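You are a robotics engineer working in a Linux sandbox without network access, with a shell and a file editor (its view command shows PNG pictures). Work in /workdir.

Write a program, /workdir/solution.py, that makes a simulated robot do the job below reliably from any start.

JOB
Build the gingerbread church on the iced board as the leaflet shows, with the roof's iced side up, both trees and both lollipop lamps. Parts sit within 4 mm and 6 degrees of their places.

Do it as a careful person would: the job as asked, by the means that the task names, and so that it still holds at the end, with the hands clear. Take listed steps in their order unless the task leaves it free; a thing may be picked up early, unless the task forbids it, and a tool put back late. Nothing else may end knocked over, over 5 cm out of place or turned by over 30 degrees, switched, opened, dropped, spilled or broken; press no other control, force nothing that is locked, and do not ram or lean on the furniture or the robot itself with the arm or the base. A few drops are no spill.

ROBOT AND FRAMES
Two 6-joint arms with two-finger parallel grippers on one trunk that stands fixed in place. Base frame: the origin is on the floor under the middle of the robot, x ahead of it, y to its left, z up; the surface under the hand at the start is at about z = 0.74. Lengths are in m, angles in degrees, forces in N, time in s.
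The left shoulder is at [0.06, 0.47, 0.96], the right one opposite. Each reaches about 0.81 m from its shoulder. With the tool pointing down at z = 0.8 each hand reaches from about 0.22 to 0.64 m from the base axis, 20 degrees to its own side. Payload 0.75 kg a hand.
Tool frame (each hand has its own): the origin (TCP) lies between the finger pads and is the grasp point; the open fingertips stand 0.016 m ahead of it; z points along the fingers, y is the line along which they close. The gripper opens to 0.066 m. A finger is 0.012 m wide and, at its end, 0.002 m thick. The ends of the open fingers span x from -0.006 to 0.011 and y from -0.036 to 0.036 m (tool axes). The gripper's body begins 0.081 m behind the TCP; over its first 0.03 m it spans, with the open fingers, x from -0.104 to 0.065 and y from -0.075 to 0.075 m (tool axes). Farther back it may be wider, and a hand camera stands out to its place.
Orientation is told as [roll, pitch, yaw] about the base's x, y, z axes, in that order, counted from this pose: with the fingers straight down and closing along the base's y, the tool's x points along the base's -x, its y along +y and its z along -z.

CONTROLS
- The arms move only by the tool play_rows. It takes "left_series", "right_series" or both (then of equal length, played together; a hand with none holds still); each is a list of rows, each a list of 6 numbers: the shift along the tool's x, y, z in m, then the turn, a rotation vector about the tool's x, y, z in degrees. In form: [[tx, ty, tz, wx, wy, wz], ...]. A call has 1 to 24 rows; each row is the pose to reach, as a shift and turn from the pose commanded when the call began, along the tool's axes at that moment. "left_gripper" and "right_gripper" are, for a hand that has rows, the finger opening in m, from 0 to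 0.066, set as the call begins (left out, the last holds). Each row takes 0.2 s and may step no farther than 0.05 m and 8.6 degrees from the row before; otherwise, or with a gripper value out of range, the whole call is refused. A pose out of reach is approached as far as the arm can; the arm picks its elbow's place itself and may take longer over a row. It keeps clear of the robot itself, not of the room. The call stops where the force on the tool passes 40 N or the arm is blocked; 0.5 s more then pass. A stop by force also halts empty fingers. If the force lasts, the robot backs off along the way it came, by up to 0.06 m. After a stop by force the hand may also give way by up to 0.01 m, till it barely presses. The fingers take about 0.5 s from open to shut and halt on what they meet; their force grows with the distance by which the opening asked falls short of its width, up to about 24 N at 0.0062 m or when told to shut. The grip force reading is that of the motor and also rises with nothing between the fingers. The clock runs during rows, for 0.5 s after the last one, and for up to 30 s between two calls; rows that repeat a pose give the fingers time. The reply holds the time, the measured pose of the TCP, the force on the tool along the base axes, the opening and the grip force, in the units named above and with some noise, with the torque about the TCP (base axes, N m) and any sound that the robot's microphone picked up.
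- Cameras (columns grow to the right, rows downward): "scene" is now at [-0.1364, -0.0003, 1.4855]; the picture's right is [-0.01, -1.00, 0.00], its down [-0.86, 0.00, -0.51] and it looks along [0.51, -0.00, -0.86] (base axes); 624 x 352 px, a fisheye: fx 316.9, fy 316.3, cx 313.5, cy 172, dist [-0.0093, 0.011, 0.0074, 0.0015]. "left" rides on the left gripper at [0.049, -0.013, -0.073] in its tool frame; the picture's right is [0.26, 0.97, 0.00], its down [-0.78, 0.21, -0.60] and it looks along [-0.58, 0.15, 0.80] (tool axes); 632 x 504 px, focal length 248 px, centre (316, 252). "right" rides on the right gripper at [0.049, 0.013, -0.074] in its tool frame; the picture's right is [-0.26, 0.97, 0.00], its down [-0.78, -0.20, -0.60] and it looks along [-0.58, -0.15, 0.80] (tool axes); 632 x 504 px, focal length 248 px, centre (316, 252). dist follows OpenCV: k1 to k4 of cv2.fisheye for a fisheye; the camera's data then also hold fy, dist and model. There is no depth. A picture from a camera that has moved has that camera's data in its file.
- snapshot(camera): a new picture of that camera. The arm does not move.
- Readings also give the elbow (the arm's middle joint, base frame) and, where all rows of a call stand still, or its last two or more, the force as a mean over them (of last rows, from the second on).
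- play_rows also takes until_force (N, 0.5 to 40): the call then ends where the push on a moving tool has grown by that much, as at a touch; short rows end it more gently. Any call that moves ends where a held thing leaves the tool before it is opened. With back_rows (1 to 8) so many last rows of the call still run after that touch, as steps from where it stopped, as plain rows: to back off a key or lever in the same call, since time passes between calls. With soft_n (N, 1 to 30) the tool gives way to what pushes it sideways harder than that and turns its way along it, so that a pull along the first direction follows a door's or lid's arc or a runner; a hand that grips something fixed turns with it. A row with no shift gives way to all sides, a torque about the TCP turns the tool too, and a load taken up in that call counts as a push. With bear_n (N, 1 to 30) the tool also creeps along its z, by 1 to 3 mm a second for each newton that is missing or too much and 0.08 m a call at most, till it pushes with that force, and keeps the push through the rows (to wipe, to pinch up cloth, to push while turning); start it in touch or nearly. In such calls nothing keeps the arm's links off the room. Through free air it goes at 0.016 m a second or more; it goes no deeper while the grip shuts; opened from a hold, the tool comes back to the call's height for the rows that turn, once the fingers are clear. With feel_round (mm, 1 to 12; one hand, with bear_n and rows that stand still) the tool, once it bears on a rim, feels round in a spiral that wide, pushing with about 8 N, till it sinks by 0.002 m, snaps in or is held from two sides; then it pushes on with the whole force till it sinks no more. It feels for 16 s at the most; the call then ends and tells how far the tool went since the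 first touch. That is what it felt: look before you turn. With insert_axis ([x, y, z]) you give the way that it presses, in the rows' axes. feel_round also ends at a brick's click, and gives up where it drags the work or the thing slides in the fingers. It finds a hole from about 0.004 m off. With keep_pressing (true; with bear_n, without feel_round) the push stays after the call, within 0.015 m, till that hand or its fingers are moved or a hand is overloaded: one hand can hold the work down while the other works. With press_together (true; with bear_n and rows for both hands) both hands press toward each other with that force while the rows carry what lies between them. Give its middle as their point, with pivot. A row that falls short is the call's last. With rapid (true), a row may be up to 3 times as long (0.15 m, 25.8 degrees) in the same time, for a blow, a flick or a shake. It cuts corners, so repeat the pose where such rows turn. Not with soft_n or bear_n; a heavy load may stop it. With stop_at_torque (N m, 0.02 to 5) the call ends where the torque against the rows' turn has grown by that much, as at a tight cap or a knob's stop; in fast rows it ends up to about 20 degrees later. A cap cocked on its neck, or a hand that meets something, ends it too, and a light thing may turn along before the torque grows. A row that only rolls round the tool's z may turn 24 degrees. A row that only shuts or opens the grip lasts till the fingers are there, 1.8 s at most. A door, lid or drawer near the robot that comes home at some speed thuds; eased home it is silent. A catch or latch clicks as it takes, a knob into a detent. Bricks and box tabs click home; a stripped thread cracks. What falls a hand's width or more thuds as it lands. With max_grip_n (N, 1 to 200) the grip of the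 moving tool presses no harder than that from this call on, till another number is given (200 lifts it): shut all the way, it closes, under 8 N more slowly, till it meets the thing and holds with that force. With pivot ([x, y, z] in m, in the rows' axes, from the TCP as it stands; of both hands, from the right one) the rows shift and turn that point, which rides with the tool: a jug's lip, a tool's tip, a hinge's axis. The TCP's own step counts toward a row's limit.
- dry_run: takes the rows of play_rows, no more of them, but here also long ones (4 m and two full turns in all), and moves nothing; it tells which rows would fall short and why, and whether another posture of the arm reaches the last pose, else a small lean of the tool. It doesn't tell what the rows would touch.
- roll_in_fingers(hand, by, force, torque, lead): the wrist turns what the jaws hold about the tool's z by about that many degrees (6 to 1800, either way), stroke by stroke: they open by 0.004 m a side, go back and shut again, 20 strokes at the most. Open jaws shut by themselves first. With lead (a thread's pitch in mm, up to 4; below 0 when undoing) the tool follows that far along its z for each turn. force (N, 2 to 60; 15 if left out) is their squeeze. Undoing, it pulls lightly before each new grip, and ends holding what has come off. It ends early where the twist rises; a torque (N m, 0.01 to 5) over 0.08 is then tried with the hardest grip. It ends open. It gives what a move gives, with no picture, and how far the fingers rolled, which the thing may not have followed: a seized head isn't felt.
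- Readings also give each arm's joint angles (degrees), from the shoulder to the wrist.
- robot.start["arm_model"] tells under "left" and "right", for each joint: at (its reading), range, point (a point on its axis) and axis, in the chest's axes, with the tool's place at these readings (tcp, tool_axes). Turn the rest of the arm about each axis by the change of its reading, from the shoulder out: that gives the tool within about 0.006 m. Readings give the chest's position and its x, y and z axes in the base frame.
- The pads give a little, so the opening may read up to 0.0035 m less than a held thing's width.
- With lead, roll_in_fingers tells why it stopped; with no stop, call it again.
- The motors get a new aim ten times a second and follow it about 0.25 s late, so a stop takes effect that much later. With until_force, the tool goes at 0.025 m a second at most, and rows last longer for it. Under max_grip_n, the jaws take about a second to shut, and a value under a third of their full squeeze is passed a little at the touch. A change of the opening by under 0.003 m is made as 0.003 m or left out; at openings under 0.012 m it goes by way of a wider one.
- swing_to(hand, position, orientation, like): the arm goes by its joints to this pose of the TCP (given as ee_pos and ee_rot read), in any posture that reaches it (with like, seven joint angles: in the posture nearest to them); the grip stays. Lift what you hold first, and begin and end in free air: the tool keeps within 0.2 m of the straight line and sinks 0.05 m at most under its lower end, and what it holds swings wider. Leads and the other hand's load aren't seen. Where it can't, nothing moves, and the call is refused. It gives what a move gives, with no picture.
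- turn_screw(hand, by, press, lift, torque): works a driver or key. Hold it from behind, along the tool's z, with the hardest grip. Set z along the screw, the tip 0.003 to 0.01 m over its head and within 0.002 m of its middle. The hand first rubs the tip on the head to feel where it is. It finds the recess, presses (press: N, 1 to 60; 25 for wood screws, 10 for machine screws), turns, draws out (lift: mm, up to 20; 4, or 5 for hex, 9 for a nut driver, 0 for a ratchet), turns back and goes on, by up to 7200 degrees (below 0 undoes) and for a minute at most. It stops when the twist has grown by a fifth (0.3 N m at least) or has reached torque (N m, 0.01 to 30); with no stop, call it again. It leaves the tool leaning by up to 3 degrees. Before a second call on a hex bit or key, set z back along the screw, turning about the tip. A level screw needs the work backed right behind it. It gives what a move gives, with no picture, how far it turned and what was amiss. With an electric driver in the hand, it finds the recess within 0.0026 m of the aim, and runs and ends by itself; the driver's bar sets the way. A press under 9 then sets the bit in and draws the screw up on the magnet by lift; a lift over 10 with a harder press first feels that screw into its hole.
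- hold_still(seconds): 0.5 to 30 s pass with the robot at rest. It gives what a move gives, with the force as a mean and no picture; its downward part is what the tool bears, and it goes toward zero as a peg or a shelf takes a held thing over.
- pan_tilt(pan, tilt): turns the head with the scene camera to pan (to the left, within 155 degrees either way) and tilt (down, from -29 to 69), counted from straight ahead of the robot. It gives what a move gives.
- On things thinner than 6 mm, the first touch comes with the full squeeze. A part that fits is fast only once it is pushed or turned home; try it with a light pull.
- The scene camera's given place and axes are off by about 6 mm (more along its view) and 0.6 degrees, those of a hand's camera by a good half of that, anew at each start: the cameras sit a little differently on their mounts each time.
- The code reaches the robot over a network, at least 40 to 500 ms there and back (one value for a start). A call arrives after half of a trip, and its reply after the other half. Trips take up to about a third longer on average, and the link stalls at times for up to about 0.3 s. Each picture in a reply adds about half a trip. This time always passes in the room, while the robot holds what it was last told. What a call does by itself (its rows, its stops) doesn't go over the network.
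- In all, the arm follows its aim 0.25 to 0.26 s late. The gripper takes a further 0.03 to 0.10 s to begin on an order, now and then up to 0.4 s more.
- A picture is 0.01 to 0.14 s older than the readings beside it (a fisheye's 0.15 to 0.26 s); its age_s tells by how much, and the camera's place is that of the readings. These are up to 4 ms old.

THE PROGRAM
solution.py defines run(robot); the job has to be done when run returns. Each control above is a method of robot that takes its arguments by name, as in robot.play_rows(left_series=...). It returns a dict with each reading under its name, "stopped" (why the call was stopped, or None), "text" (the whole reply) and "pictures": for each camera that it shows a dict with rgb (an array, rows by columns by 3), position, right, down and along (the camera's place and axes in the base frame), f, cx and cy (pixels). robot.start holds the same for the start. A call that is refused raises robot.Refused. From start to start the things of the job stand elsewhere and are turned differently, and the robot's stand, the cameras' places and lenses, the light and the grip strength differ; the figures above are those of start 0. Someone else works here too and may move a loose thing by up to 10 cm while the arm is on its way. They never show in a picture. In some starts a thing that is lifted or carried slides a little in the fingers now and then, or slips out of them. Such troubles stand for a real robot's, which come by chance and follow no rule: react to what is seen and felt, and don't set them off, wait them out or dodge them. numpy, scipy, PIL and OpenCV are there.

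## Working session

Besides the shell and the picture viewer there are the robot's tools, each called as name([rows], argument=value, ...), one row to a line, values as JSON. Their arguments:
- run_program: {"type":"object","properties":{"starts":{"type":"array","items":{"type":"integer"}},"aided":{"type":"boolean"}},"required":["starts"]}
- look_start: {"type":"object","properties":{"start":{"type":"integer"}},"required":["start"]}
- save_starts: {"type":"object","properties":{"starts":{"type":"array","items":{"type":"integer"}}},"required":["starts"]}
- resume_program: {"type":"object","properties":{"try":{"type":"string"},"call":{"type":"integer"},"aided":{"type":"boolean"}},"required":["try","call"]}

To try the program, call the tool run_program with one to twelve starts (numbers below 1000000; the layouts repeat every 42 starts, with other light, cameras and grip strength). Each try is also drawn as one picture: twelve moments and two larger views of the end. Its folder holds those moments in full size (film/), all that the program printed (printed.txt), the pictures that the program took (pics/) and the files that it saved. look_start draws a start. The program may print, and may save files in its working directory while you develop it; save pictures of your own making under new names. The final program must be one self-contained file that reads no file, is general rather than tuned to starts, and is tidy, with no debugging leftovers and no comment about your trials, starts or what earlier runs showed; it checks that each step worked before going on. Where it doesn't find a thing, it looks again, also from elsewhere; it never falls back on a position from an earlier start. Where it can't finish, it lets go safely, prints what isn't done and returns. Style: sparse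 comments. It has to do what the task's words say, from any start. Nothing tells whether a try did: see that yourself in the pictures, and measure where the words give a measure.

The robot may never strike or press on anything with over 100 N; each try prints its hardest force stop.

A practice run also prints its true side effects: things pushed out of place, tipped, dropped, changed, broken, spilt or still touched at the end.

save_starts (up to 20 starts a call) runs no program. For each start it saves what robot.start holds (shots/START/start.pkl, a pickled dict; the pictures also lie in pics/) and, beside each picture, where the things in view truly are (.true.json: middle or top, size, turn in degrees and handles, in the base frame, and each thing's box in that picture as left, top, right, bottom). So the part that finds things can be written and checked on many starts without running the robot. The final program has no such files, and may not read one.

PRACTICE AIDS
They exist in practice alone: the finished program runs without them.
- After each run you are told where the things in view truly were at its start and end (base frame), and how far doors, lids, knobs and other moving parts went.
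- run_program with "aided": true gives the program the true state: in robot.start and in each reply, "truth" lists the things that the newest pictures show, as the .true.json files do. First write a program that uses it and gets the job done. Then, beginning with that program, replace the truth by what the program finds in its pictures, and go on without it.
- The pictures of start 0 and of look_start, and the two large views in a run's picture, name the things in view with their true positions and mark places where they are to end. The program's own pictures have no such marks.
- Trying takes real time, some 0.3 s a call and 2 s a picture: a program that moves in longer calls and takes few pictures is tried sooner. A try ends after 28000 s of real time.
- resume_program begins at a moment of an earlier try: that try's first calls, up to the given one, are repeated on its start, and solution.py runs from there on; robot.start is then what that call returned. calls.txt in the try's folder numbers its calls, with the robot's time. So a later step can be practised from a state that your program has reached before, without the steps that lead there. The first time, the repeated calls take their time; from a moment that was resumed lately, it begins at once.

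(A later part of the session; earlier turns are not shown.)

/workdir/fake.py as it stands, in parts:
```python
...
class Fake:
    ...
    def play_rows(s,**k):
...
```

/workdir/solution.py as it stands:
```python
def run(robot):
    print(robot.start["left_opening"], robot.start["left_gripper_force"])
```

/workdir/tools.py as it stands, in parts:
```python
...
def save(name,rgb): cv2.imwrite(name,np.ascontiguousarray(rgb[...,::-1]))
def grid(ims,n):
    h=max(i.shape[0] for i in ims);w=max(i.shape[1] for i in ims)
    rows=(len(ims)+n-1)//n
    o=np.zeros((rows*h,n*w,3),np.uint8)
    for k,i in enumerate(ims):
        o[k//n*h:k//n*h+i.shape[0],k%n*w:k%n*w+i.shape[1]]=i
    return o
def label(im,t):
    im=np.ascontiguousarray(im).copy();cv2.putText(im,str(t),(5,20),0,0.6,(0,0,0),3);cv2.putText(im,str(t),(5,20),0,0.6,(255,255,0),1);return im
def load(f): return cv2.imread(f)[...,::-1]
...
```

View /workdir/tmp/a.png

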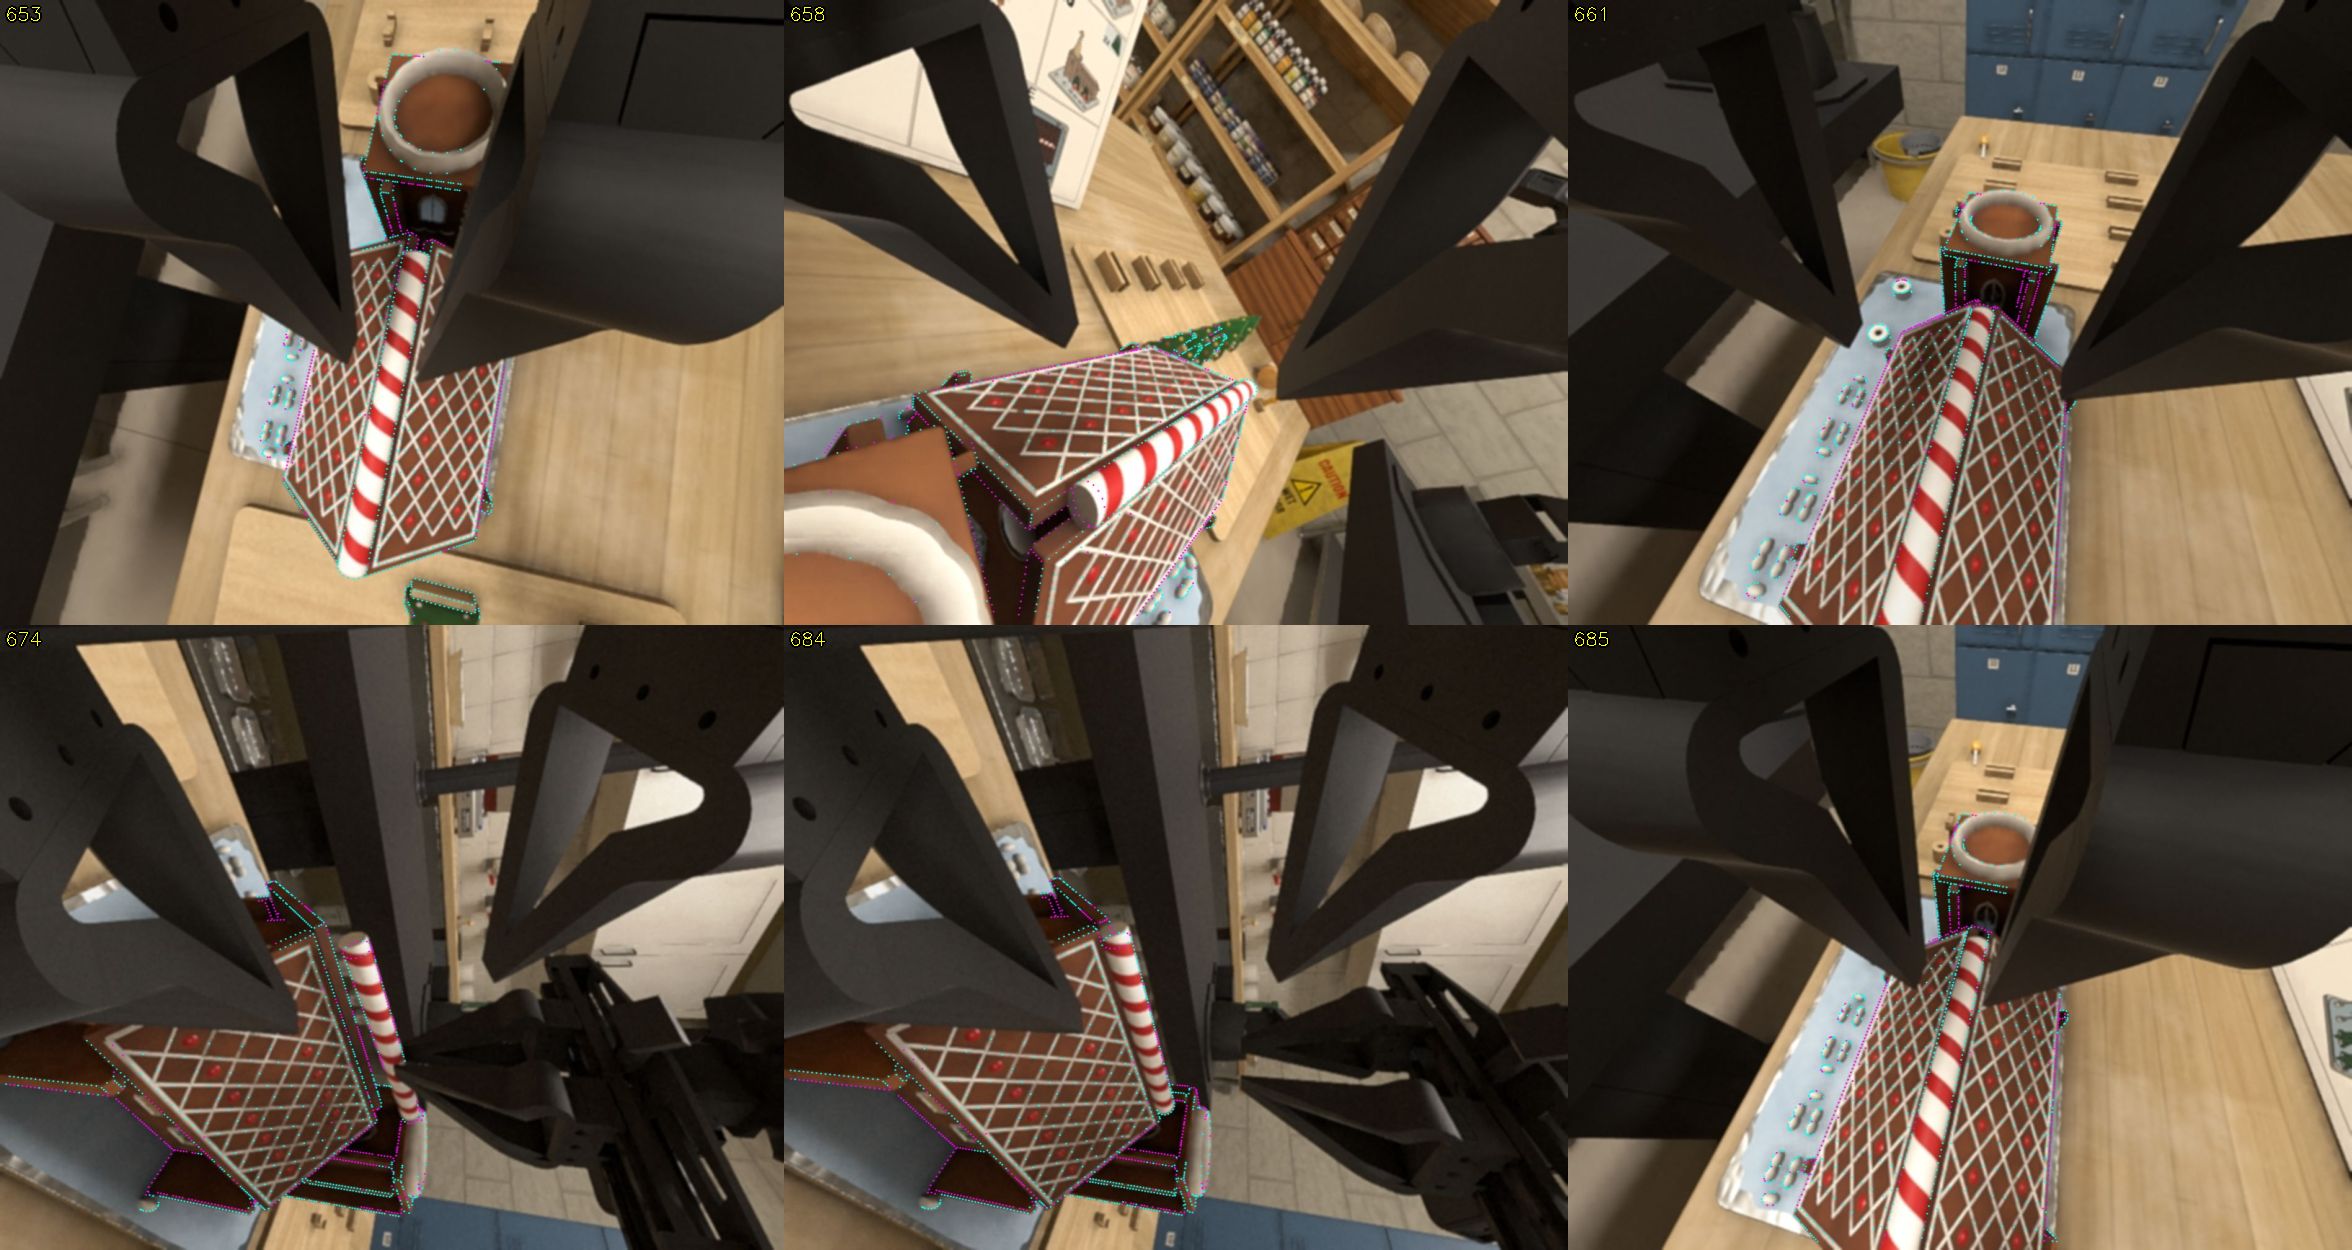

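```bash
cd /workdir && cat te.py; python3 te.py 061 062 064 066 068 2>&1 | grep -o "^[0-9]*_start[0-9]*\|stick \[array(\[[^]]*" | paste - - | head -60; cat src/c_edges.py; grep -n "candy cane" src/b_shapes.py
```

```text
"""True end offsets in the board frame, fitted from the truth lines of the logs."""
import re,glob,numpy as np,ast,sys
np.set_printoptions(suppress=True,precision=1,linewidth=220)
NOM={'gable':[(-8.9,31.3),(101.1,31.3)],'nave wall':[(46.1,71.3),(46.1,-8.7)],'tower wall':[(-53.9,31.3),(-93.9,31.3),(-73.9,51.3),(-73.9,11.3)],
     'tree half':[(21.1,-66.7),(99.1,-66.7)],'board':[(1.1,1.3)],'cap':[(-73.9,31.3)],'stick':[(46.1,31.3)],'lollipop':[(-108.9,-66.7),(-50.9,-66.7)],'panel':[(46.1,60.9),(46.1,1.7)],
     'cone':[(-73.9,31.3)],'spire':[(-73.9,31.3)],'cross':[(-73.9,31.3)]}
for f in sorted(sum((glob.glob('runs/%s_start*/log.txt'%r) for r in sys.argv[1:]),[])):
    t=open(f).read()
    items={}
    for m in re.findall(r'truth \w+ (\[.*\])',t):
        for d in ast.literal_eval(m): items[(d['name'],tuple(d['centre']))]=d
    est={int(k):np.array([float(x) for x in a.split()]) for k,a,b in re.findall(r'final (\d+) .*?\[(.*?) mm (.*?) deg\]',t)}
    b=[d for d in items.values() if 'board' in d['name']]
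    if not b or any(k not in est for k in range(14)): continue
    b=b[0]; c=np.array(b['centre'][:2])*1000; a=np.radians(b['yaw'])
    for it in range(3):
        R=np.array([[np.cos(a),-np.sin(a)],[np.sin(a),np.cos(a)]]); rows=[]
        for d in items.values():
            key=next((k for k in NOM if d['name'].endswith(k)),None)
            if not key: print('?',d['name']); continue
            p=(np.array(d['centre'][:2])*1000-c)@R; n=min(NOM[key],key=lambda n:np.hypot(*(p-n)))
            rows.append((key,np.array(n),p-n,d))
        use=[(n,e,w) for k,n,e,d in rows for w in [{'board':2,'gable':1,'tree half':.7}.get(k,0)] if w and np.hypot(*e)<5]
        A=np.array([np.array(r)*w for n,e,w in use for r in ([1,0,-n[1]],[0,1,n[0]])]+[[0,0,100]]); y=np.array([x*w for n,e,w in use for x in e]+[100*(np.radians(b['yaw'])-a)])
        s=np.linalg.lstsq(A,y,rcond=None)[0]; c=c+R@s[:2]; a+=s[2]
    tw=[e for k,n,e,d in rows if k=='tower wall' and n[0]==-73.9]
    worst=max(rows,key=lambda r:np.hypot(*r[2]))
    print(f[5:-8],'upper walls true',np.mean(tw,0) if tw else '-','est',(est[6]+est[7])[:2]/2,'| cap true',[e for k,n,e,d in rows if k=='cap'],'est',est[10][:2],'spire',est[12][:2],'cross',est[13][:2],
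          '| worst',worst[0],worst[2],'| lamps',[d['tilt'] for k,n,e,d in rows if k=='lollipop'],[ (k,e,d['tilt']) for k,n,e,d in rows if k in('cone','spire','cross')])
    print('      stick',[e for k,n,e,d in rows if k=='stick'],'est u %.1f v %.1f'%(est[11][2],est[11][1]),'| panels',[e for k,n,e,d in sorted(rows,key=lambda r:-r[1][1]) if k=='panel'],'est u %.1f %.1f'%(-est[8][0],est[9][0]))
061_start52	stick [array([0.9, 0.1
061_start56	061_start60
061_start70	stick [array([ 0.3, -0.3
061_start80	stick [array([2.1, 0.1
061_start81	stick [array([-2.9, -0.3
061_start89	stick [array([-1.7, -0.6
061_start95	stick [array([-1.4,  0. 
062_start103	stick [array([ 1.5, -0.8
062_start104	stick [array([1.5, 0.7
062_start111	stick [array([ 0.6, -0.4
062_start116	062_start121
stick [array([ 1.8, -0. 	062_start84
062_start91	stick [array([0.7, 0.3
062_start96	stick [array([-0.9, -0.3
064_start142	stick [array([0.5, 0.3
064_start143	stick [array([ 1.6, -1.1
064_start149	stick [array([ 3.2, -0.2
064_start156	stick [array([-0.9,  0.4
064_start167	stick [array([-1.1, -0.1
064_start52	stick [array([2.1, 0.1
064_start85	stick [array([ 2.1, -0.3
064_start90	stick [array([ 0.4, -0.5
064_start92	stick [array([2.2, 0. 
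066_start172	stick [array([-0.5, -0.5
066_start183	stick [array([-1.1,  0.2
066_start190	stick [array([ 1. , -0.6
066_start192	stick [array([ 0.3, -0.1
066_start193	stick [array([ 3.7, -0.2
066_start194	066_start197
stick [array([3.8, 0.4	066_start199
066_start201	066_start202
068_start213	stick [array([-0.5, -1. 
068_start216	stick [array([2. , 0.2
068_start218	stick [array([ 0.8, -0.3
068_start221	stick [array([ 0.5, -0.5
068_start223	stick [array([-0.8, -0.5
068_start228	068_start231
stick [array([-1.1,  0.5	068_start238
stick [array([3. , 0.2	068_start245
stick [array([1.5, 0.2	068_start246
068_start250	stick [array([ 1.5, -0.5
068_start251	stick [array([ 5.9, -0.5


# ---------------------------------------------------------------- edges in a picture

# Per hue: log(red/green) and log(blue/green), their spreads, and the correlation between them.
CHROMA = np.array([[0.53, -0.42, 0.10, 0.17, -0.6], [-0.40, -0.62, 0.18, 0.17, 0.0], [0.055, -0.095, 0.04, 0.055, -0.7],
                   [0.31, -1.65, 0.08, 0.45, -0.3], [0.42, -0.80, 0.055, 0.13, -0.6], [-0.06, 0.03, 0.03, 0.04, -0.6],
                   [0.21, -0.36, 0.045, 0.09, -0.8], [0.12, -0.16, 0.15, 0.15, 0.0], [1.00, -0.12, 0.30, 0.15, 0.0],
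                   [0.00, 0.00, 9.00, 9.00, 0.0]], np.float32)
WOOD_RGB = np.array([172.0, 142, 102.5])


def likeness(rgb, hue):
    """How well colours match a hue, from 0 to 1."""
    L = np.log(rgb + 6)
    c = CHROMA[hue]
    u, v = (L[..., 0] - L[..., 1] - c[..., 0]) / c[..., 2], (L[..., 2] - L[..., 1] - c[..., 1]) / c[..., 3]
    miss = (u * u - 2 * c[..., 4] * u * v + v * v) / (1 - c[..., 4] ** 2)
    top = np.maximum(np.maximum(rgb[..., 0], rgb[..., 1]), rgb[..., 2])
    return np.where(hue == BLACK, np.clip((95 - top) / 35, 0, 1), np.clip((top - 18) / 25, 0, 1)) / (1 + (miss / 5) ** 2)


def stripes(hue):
    return [hue, np.where(hue == RED, WHITE, hue)] if np.any(hue == RED) else [hue]


class Picture:
    """A colour-balanced pinhole picture; a fisheye's is straightened."""

    def __init__(self, data, gains):
        rgb = data['rgb'].astype(np.float32) * gains.astype(np.float32)
        self.f, self.centre = data['f'], np.array([data['cx'], data['cy']]) - 0.5
        if data.get('model') == 'fisheye':
            lens = np.array([[self.f, 0, self.centre[0]], [0, data['fy'], self.centre[1]], [0, 0, 1]])
            self.f, self.centre = 380.0, np.array([480.0, 240.0])
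            flat = np.array([[self.f, 0, self.centre[0]], [0, self.f, self.centre[1]], [0, 0, 1]])
            maps = cv2.fisheye.initUndistortRectifyMap(lens, np.array(data['dist']), np.eye(3), flat, (960, 480), cv2.CV_32F)
            rgb = cv2.remap(rgb, *maps, cv2.INTER_LINEAR)
        self.rgb = cv2.GaussianBlur(rgb, (0, 0), 0.7)
        self.size = np.array(self.rgb.shape[1::-1])
        self.maps = {}

    def balance(self, camera):
        """The gains that give the table top its usual colour."""
        top = np.stack(np.meshgrid(np.arange(0.3, 0.65, 0.006), np.arange(-0.45, 0.55, 0.006), [TABLE]), -1)
        pixels = self.pixels(camera, top.reshape(-1, 3))
        L = np.log(self.colours(pixels[:, None])[self.shows(pixels), 0] + 6)
        L, wood = L[L.max(1) > 4.4], np.log(WOOD_RGB + 6)
        found = wood
        for radius in (0.2, 0.12, 0.08, 0.06):
            off = L - found
            near = np.hypot(1.5 * (off[:, 0] - off[:, 1]), off[:, 2] - off[:, 1]) < radius
            if near.sum() < 200:
                return np.ones(3)
            found = np.median(L[near] - L[near, 1:2], axis=0) + np.median(L[near, 1])
        return WOOD_RGB / (np.exp(found) - 6)

    def pixels(self, camera, X):
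        Y = apply(inv(camera), X)
        return Y[..., :2] / np.maximum(Y[..., 2:], 1e-3) * self.f + self.centre

    def rays(self, camera, pixels):
        return unit(np.insert((pixels - self.centre) / self.f, 2, 1, axis=-1)) @ camera[:3, :3].T

    def shows(self, pixels, border=5):
        return ((pixels > border) & (pixels < self.size - border)).all(-1)

    def colours(self, pixels):
        return cv2.remap(self.rgb, pixels.astype(np.float32), None, cv2.INTER_LINEAR, borderMode=cv2.BORDER_REPLICATE)

    def hue_map(self, hue, blur=0):
        if (hue, blur) not in self.maps:
            self.maps[hue, blur] = (cv2.GaussianBlur(self.hue_map(hue), (0, 0), blur) if blur else
                                    np.max([likeness(self.rgb, h) for h in stripes(hue)], axis=0).astype(np.float32))
        return self.maps[hue, blur]

    def hue_at(self, pixels, hues, blur):
        """Likeness to the hues (one per column) at the pixels."""
        result = np.zeros(pixels.shape[:2], np.float32)
        for hue in set(hues.tolist()):
            at = np.ascontiguousarray(pixels[:, hues == hue], np.float32)
            result[:, hues == hue] = cv2.remap(self.hue_map(hue, blur), at, None, cv2.INTER_LINEAR)
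        return result

    def sweep(self, camera, points, hues, T, spans, steps, blur):
        """Slides and turns coloured points over a level grid (x, y, yaw) around the pose T; returns the best fit."""
        x, y, yaws = (np.arange(-(span // step), span // step + 1) * step for span, step in zip(spans, steps))
        slides = np.stack(np.meshgrid(x, y, [0]), -1).reshape(-1, 3) * MM
        best = -1, T
        for yaw in yaws:
            turned = pose((turn('z', yaw) @ T)[:3, :3], T[:3, 3])
            scores = self.hue_at(self.pixels(camera, apply(turned, points) + slides[:, None]), hues, blur).mean(1)
            if scores.max() > best[0]:
                best = scores.max(), moved(turned, slides[scores.argmax()])
        return best


class Outline:
    """The edge samples of one placed shape that a camera should see, with the hues expected beside them."""

    def __init__(self, shape, T, picture, camera, scenery):
        eye, R = apply(inv(T), camera[:3, 3]), T[:3, :3]
        sight = unit(shape.points - eye)
        f1, f2 = dot(shape.n1, sight), dot(shape.n2, sight)
        sharp, piping = shape.kind != SMOOTH, shape.kind == PIPING
        crease = sharp & (np.maximum(f1, f2) < -0.02)
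        k = np.nonzero(np.where(sharp, np.minimum(f1, f2) < -0.35 * piping, np.abs(f1) < 0.131))[0]
        sight, sharp, crease, bulge = sight[k], sharp[k, None], crease[k], unit(shape.n1[k] + shape.n2[k])
        across = np.where(sharp, np.cross(shape.along[k], sight), bulge - sight * f1[k, None])
        facing = norm(across) > 0.2
        across = unit(across) * np.where(dot(across, bulge) < 0, -1, 1)[:, None]
        X = apply(T, shape.points[k] + shape.bevel[k, None] * np.where(crease[:, None], bulge, across))
        across = across @ R.T
        pixels = picture.pixels(camera, X)
        normal = across @ camera[:3, :2]
        scale = picture.f / np.maximum((X - camera[:3, 3]) @ camera[:3, 2], 1e-3) / norm(normal)
        normal = unit(normal)
        ok = np.nonzero(facing & picture.shows(pixels))[0]
        cell = np.c_[pixels[ok] / 2.5, normal[ok] * 1.2].round().astype(int) @ [1, 300, 90000, 450000]
        ok = ok[np.unique(cell, return_index=True)[1]]
        self.in_view = len(ok)
        offsets = np.array([0, -2.2, 2.2, -4, 4])[:, None, None]
        depth, solid = scenery.cast(picture.rays(camera, pixels[ok] + offsets * normal[ok]).reshape(-1, 3))
        depth, hues = depth.reshape(5, -1) - norm(X[ok] - camera[:3, 3]), scenery.hue[solid].reshape(5, -1)
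        owner = scenery.owner[solid].reshape(5, -1)
        hidden = (depth < -1.5 * MM) & (owner != scenery.owner_of(shape, T))
        clear = (depth[0] > -1.5 * MM) & ~hidden[:3].any(0) & ~(hidden & (hues == BLACK)).any(0)
        clear &= ~crease[ok] | (hues[1] == hues[2])
        ok = ok[clear]
        self.index, self.X, self.across, self.scale = k[ok], X[ok], across[ok], scale[ok]
        self.pixels, self.normal, self.crease = pixels[ok], normal[ok], crease[ok]
        self.hue, self.piping = shape.hue[self.index], piping[self.index]
        self.behind = np.where(self.crease, self.hue, hues[2, clear])
        self.faint = (self.behind == self.hue) & ~self.piping
        self.jacobian = np.c_[np.cross(self.X, self.across), self.across] * self.scale[:, None]
        # Samples on one straight edge share their error, so they count for less.
        off_line = np.abs(self.normal @ self.pixels.T - dot(self.normal, self.pixels)[:, None])
        alike = ((self.normal @ self.normal.T > 0.97) & (off_line < 1.2)).sum(1)
        self.trust = np.where(self.crease, 0.3 + 0.3 * self.piping, 1) / (1 + 0.12 * alike)

    def search(self, picture, span):
        """Finds colour steps (or pale lines) along each normal: their offsets in pixels and how well they fit."""
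        steps = np.arange(-span - 2, span + 3)
        C = picture.colours(self.pixels[:, None] + steps[:, None] * self.normal[:, None])
        piping, blue = self.piping[:, None], C[..., 2]
        signal = np.where(piping, blue[:, 1:-1], norm(C[:, 2:] - C[:, :-2]))
        before, peak, after = signal[:, :-2], signal[:, 1:-1], signal[:, 2:]
        self.offsets = steps[2:-2] + np.clip(0.5 * (before - after) / np.minimum(before - 2 * peak + after, -1e-6), -0.5, 0.5)
        contrast = np.maximum(peak - 4 - piping * np.maximum(blue[:, :-4], blue[:, 4:]), 0) / (norm(C[:, 2:-2]) + 30)
        like = np.array([likeness(C, hue[:, None]) for hue in stripes(self.hue)])
        inside, outside, distinct = like[..., :-4], like[..., 4:], (self.behind != self.hue)[:, None]
        fit = np.max((0.03 + inside) * np.where(distinct, 1.05 - outside, 0.05 + 0.5 * outside), axis=0)
        black = likeness(C, BLACK)
        fit = np.where(piping, 0.7, fit * (1.02 - black[:, 4:] * (self.behind != BLACK)[:, None]))
        dark = np.maximum(np.clip((48 - C[:, span].max(1)) / 15, 0, 1), black[:, span + 4] * (self.behind != BLACK))
        self.plausible = np.maximum(dark, self.faint * np.maximum(inside[0, :, span], black[:, span]))
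        self.scores = ((peak > before) & (peak >= after)) * contrast / (contrast + 0.06) * fit

    def match(self, predicted, sigma):
        """Soft assignment: the offset each sample should move by, and its weight."""
        W = self.scores * np.exp(-0.5 * ((self.offsets - predicted[:, None]) / np.reshape(sigma, (-1, 1))) ** 2)
        total = W.sum(1) + 1e-9
        return (W * self.offsets).sum(1) / total, total / (total + 0.12)

    def quality(self):
        """How much of the outline was found, from 0 to 1; an edge in the dark or before its own hue need not show."""
        return np.average(np.maximum(self.weight, 0.5 * self.plausible), weights=np.where(self.faint, 0.25, 1))
77:    'candy cane': Shape().lathe([(0, -65), (5.9, -65), (5.9, 65), (0, 65)], RED).done(),
```

```bash
cd /workdir && cat > tmp/pin.py <<'EOF'
def grip(robot, mm, rows, **kw):
    r = robot.play_rows(left_series=[[0] * 6] * rows, left_gripper=mm / 1000, **kw)
    print('%.1f>%.1f/%.1f' % (mm, r['left_opening'] * 1000, r['left_gripper_force']), end=' ')
    return r


def run(robot):
    BODY
EOF
sed 's/BODY/grip(robot, 4.2, 5, max_grip_n=200)/' tmp/pin.py > solution.py
```

```text
(no output)
```

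resume_program(try="068_start238", call=44)

```text
start 238: the program ran to its end; ended at 109 s after 1 calls; force stops 0; side effects: church lamp broken; church lamp is still touched; picture: runs/073_start238/film.png
truly, at the start (base frame, m): iced cake board middle [0.489, 0.032, 0.751], turned -88.0 degrees; gingerbread gable middle [0.51, 0.43, 0.804], turned 0.0 degrees; nave wall middle [0.51, 0.296, 0.781], turned 0.0 degrees; roof panel middle [0.34, 0.43, 0.785], turned 0.0 degrees; tower wall middle [0.534, -0.166, 0.81], turned 2.0 degrees; tower wall middle [0.54, -0.299, 0.81], turned 2.0 degrees; cookie tree half middle [0.419, -0.17, 0.779], turned 2.0 degrees; cookie tree half middle [0.425, -0.304, 0.785], turned 2.0 degrees; lollipop middle [0.298, 0.191, 0.751], turned 145.0 degrees; gingerbread gable middle [0.51, 0.364, 0.804], turned 0.0 degrees; nave wall middle [0.51, 0.23, 0.781], turned 0.0 degrees; roof panel middle [0.34, 0.364, 0.785], turned 0.0 degrees; tower wall middle [0.537, -0.232, 0.81], turned 2.0 degrees; tower wall middle [0.543, -0.365, 0.81], turned 2.0 degrees; cookie tree half middle [0.422, -0.236, 0.779], turned 2.0 degrees; cookie tree half middle [0.428, -0.37, 0.785], turned 2.0 degrees
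truly, at the end (base frame, m): iced cake board middle [0.489, 0.032, 0.751], turned -88.0 degrees; gingerbread gable middle [0.51, 0.43, 0.804], turned 0.0 degrees; nave wall middle [0.51, 0.296, 0.781], turned 0.0 degrees; roof panel middle [0.34, 0.43, 0.785], turned 0.0 degrees; tower wall middle [0.534, -0.166, 0.81], turned 2.0 degrees; tower wall middle [0.54, -0.299, 0.81], turned 2.0 degrees; cookie tree half middle [0.419, -0.17, 0.779], turned 2.0 degrees; cookie tree half middle [0.425, -0.304, 0.785], turned 2.0 degrees; lollipop middle [0.297, 0.191, 0.751], turned 145.0 degrees; gingerbread gable middle [0.51, 0.364, 0.804], turned 0.0 degrees; nave wall middle [0.51, 0.23, 0.781], turned 0.0 degrees; roof panel middle [0.34, 0.364, 0.785], turned 0.0 degrees; tower wall middle [0.537, -0.232, 0.81], turned 2.0 degrees; tower wall middle [0.543, -0.365, 0.81], turned 2.0 degrees; cookie tree half middle [0.422, -0.236, 0.779], turned 2.0 degrees; cookie tree half middle [0.428, -0.37, 0.785], turned 2.0 degrees
4.2>4.6/0.3
```

```bash
cd /workdir; sed 's/BODY/for k in range(16): grip(robot, 7.6, 3, max_grip_n=200); grip(robot, 4.2, 5)/' tmp/pin.py > solution.py
```

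```text
(no output)
```

resume_program(try="068_start238", call=44)

```text
start 238: the program ran to its end; ended at 161 s after 32 calls; force stops 0; side effects: church lamp broken; church lamp is still touched; picture: runs/074_start238/film.png
truly, at the start (base frame, m): iced cake board middle [0.489, 0.032, 0.751], turned -88.0 degrees; gingerbread gable middle [0.51, 0.43, 0.804], turned 0.0 degrees; nave wall middle [0.51, 0.296, 0.781], turned 0.0 degrees; roof panel middle [0.34, 0.43, 0.785], turned 0.0 degrees; tower wall middle [0.534, -0.166, 0.81], turned 2.0 degrees; tower wall middle [0.54, -0.299, 0.81], turned 2.0 degrees; cookie tree half middle [0.419, -0.17, 0.779], turned 2.0 degrees; cookie tree half middle [0.425, -0.304, 0.785], turned 2.0 degrees; lollipop middle [0.298, 0.191, 0.751], turned 145.0 degrees; gingerbread gable middle [0.51, 0.364, 0.804], turned 0.0 degrees; nave wall middle [0.51, 0.23, 0.781], turned 0.0 degrees; roof panel middle [0.34, 0.364, 0.785], turned 0.0 degrees; tower wall middle [0.537, -0.232, 0.81], turned 2.0 degrees; tower wall middle [0.543, -0.365, 0.81], turned 2.0 degrees; cookie tree half middle [0.422, -0.236, 0.779], turned 2.0 degrees; cookie tree half middle [0.428, -0.37, 0.785], turned 2.0 degrees
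truly, at the end (base frame, m): iced cake board middle [0.489, 0.032, 0.751], turned -88.0 degrees; gingerbread gable middle [0.51, 0.43, 0.804], turned 0.0 degrees; nave wall middle [0.51, 0.296, 0.781], turned 0.0 degrees; roof panel middle [0.34, 0.43, 0.785], turned 0.0 degrees; tower wall middle [0.534, -0.166, 0.81], turned 2.0 degrees; tower wall middle [0.54, -0.299, 0.81], turned 2.0 degrees; cookie tree half middle [0.419, -0.17, 0.779], turned 2.0 degrees; cookie tree half middle [0.425, -0.304, 0.785], turned 2.0 degrees; lollipop middle [0.293, 0.19, 0.751], turned 165.0 degrees; gingerbread gable middle [0.51, 0.364, 0.804], turned 0.0 degrees; nave wall middle [0.51, 0.23, 0.781], turned 0.0 degrees; roof panel middle [0.34, 0.364, 0.785], turned 0.0 degrees; tower wall middle [0.537, -0.232, 0.81], turned 2.0 degrees; tower wall middle [0.543, -0.365, 0.81], turned 2.0 degrees; cookie tree half middle [0.422, -0.236, 0.779], turned 2.0 degrees; cookie tree half middle [0.428, -0.37, 0.785], turned 2.0 degrees
7.6>8.6/0.1 4.2>4.0/1.4 7.6>8.2/0.1 4.2>4.2/0.1 7.6>8.4/0.0 4.2>4.9/0.0 7.6>7.8/0.0 4.2>4.0/2.2 7.6>8.0/0.0 4.2>4.0/1.5 7.6>8.2/0.1 4.2>5.1/0.0 7.6>8.4/0.0 4.2>4.7/0.1 7.6>7.2/0.0 4.2>4.4/0.2 7.6>6.7/0.2 4.2>4.9/0.0 7.6>7.8/0.1 4.2>4.2/2.4 7.6>7.6/0.0 4.2>5.1/0.0 7.6>8.2/0.0 4.2>4.6/0.6 7.6>7.2/0.0 4.2>4.6/0.6 7.6>7.2/0.1 4.2>4.7/0.2 7.6>7.2/0.1 4.2>4.4/2.6 7.6>6.8/0.1 4.2>2.7/28.7
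```

```bash
cd /workdir && cat rp.py; cat > tmp/sheet.py <<'EOF'
import glob
from tools import *
cases=[('061_start52',902),('061_start70',56),('061_start80',828),('061_start80',1003),('061_start81',830),('061_start89',1040),('062_start104',824),('062_start96',904),('064_start149',880),('064_start52',46),('064_start96',49),('064_start96',85),('066_start192',912),('066_start201',961),('066_start202',873),('068_start238',55)]
ims=[]
for r,n in cases:
    k=max(int(f[-8:-4]) for f in glob.glob(f'runs/{r}/v*.jpg') if int(f[-8:-4])<n)
    im=load(f'runs/{r}/v{k:04d}.jpg')
    ims.append(label(cv2.resize(im[200:],None,fx=0.5,fy=0.5,interpolation=cv2.INTER_AREA),f'{r} {k} L{int(r.split("start")[1])%42}'))
save('tmp/a.png',grid(ims,4))
EOF
PYTHONPATH=.:$PYTHONPATH python3 tmp/sheet.py; grep -n "lollipop\|tray" src/b_shapes.py | head -20
```

```text
"""Offline access to a run's pictures with the world of a checkpoint."""
from dev import *
import json
class Still:
    class Refused(Exception): pass
def builder(run,n):
    st=pickle.load(open(f'runs/{run}/state{n:04d}.pkl','rb'));R=Still()
    R.start={**st['start'],'pictures':{c:{**p,'rgb':np.zeros(p['rgb'],np.uint8)} for c,p in st['start']['pictures'].items()}}
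    B=Builder(R);W=B.world;W.P=st['P'].copy()
    for b,(parent,local,known) in zip(W.bodies,st['bodies']): b.parent,b.local,b.known=None if parent is None else W.bodies[parent],local,known
    for g,k in zip(B.goals,st['parts']): g.part=None if k is None else W.bodies[k]
    for h,(values,held,q) in zip(B.hands,st['hands']):
        vars(h).update({k:v for k,v in values.items() if np.shape(v)==np.shape(getattr(h,k))});h.held,h.joints.q=None if held is None else W.bodies[held],q
    vars(B).update(st['own']);B.run=run
    calls=[l.split() for l in open(f'runs/{run}/calls.txt')];ids=[int(c[0]) for c in calls if 'snapshot' in c[-1]]
    B.files=dict(zip(ids,[f for f in sorted(glob.glob(f'runs/{run}/pics/*.json'),key=lambda f:int(os.path.basename(f).split('_')[0])) if '/000_' not in f and 'true' not in f]))
    B.moves=pickle.load(open(f'runs/{run}/moves.pkl','rb'))
    return B
def shot(B,n):
    f=B.files[n];d=json.load(open(f));d['rgb']=load(f[:-4]+'png');side=f[:-5].split('_')[-1];hand=B.hands[SIDES.index(side)]
    for m in B.moves:
        if m[0]<=n: B.hands[SIDES.index(m[1])].joints.q=m[5]
    B.robot.snapshot=lambda camera:{'pictures':{camera:d}}
    return hand
35:def tray_shape(x0, x1, y0, y1, racks, holders, cradles=()):
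83:    'lollipop': Shape().lathe([(0, 0), (2.05, 0), (2.05, 48)], WHITE)
86:    'left tray': tray_shape(-247, 79.6, -30, 230, [(0, y, 11.3) for y in RACK_PITCH] + [(-170, y, 11.3) for y in (134, 200)],
88:    'right tray': tray_shape(-280, 44.6, -230, 30, [(x, -y, h) for y in RACK_PITCH for x, h in ((0, 20.3), (-115, 11.4))],
```

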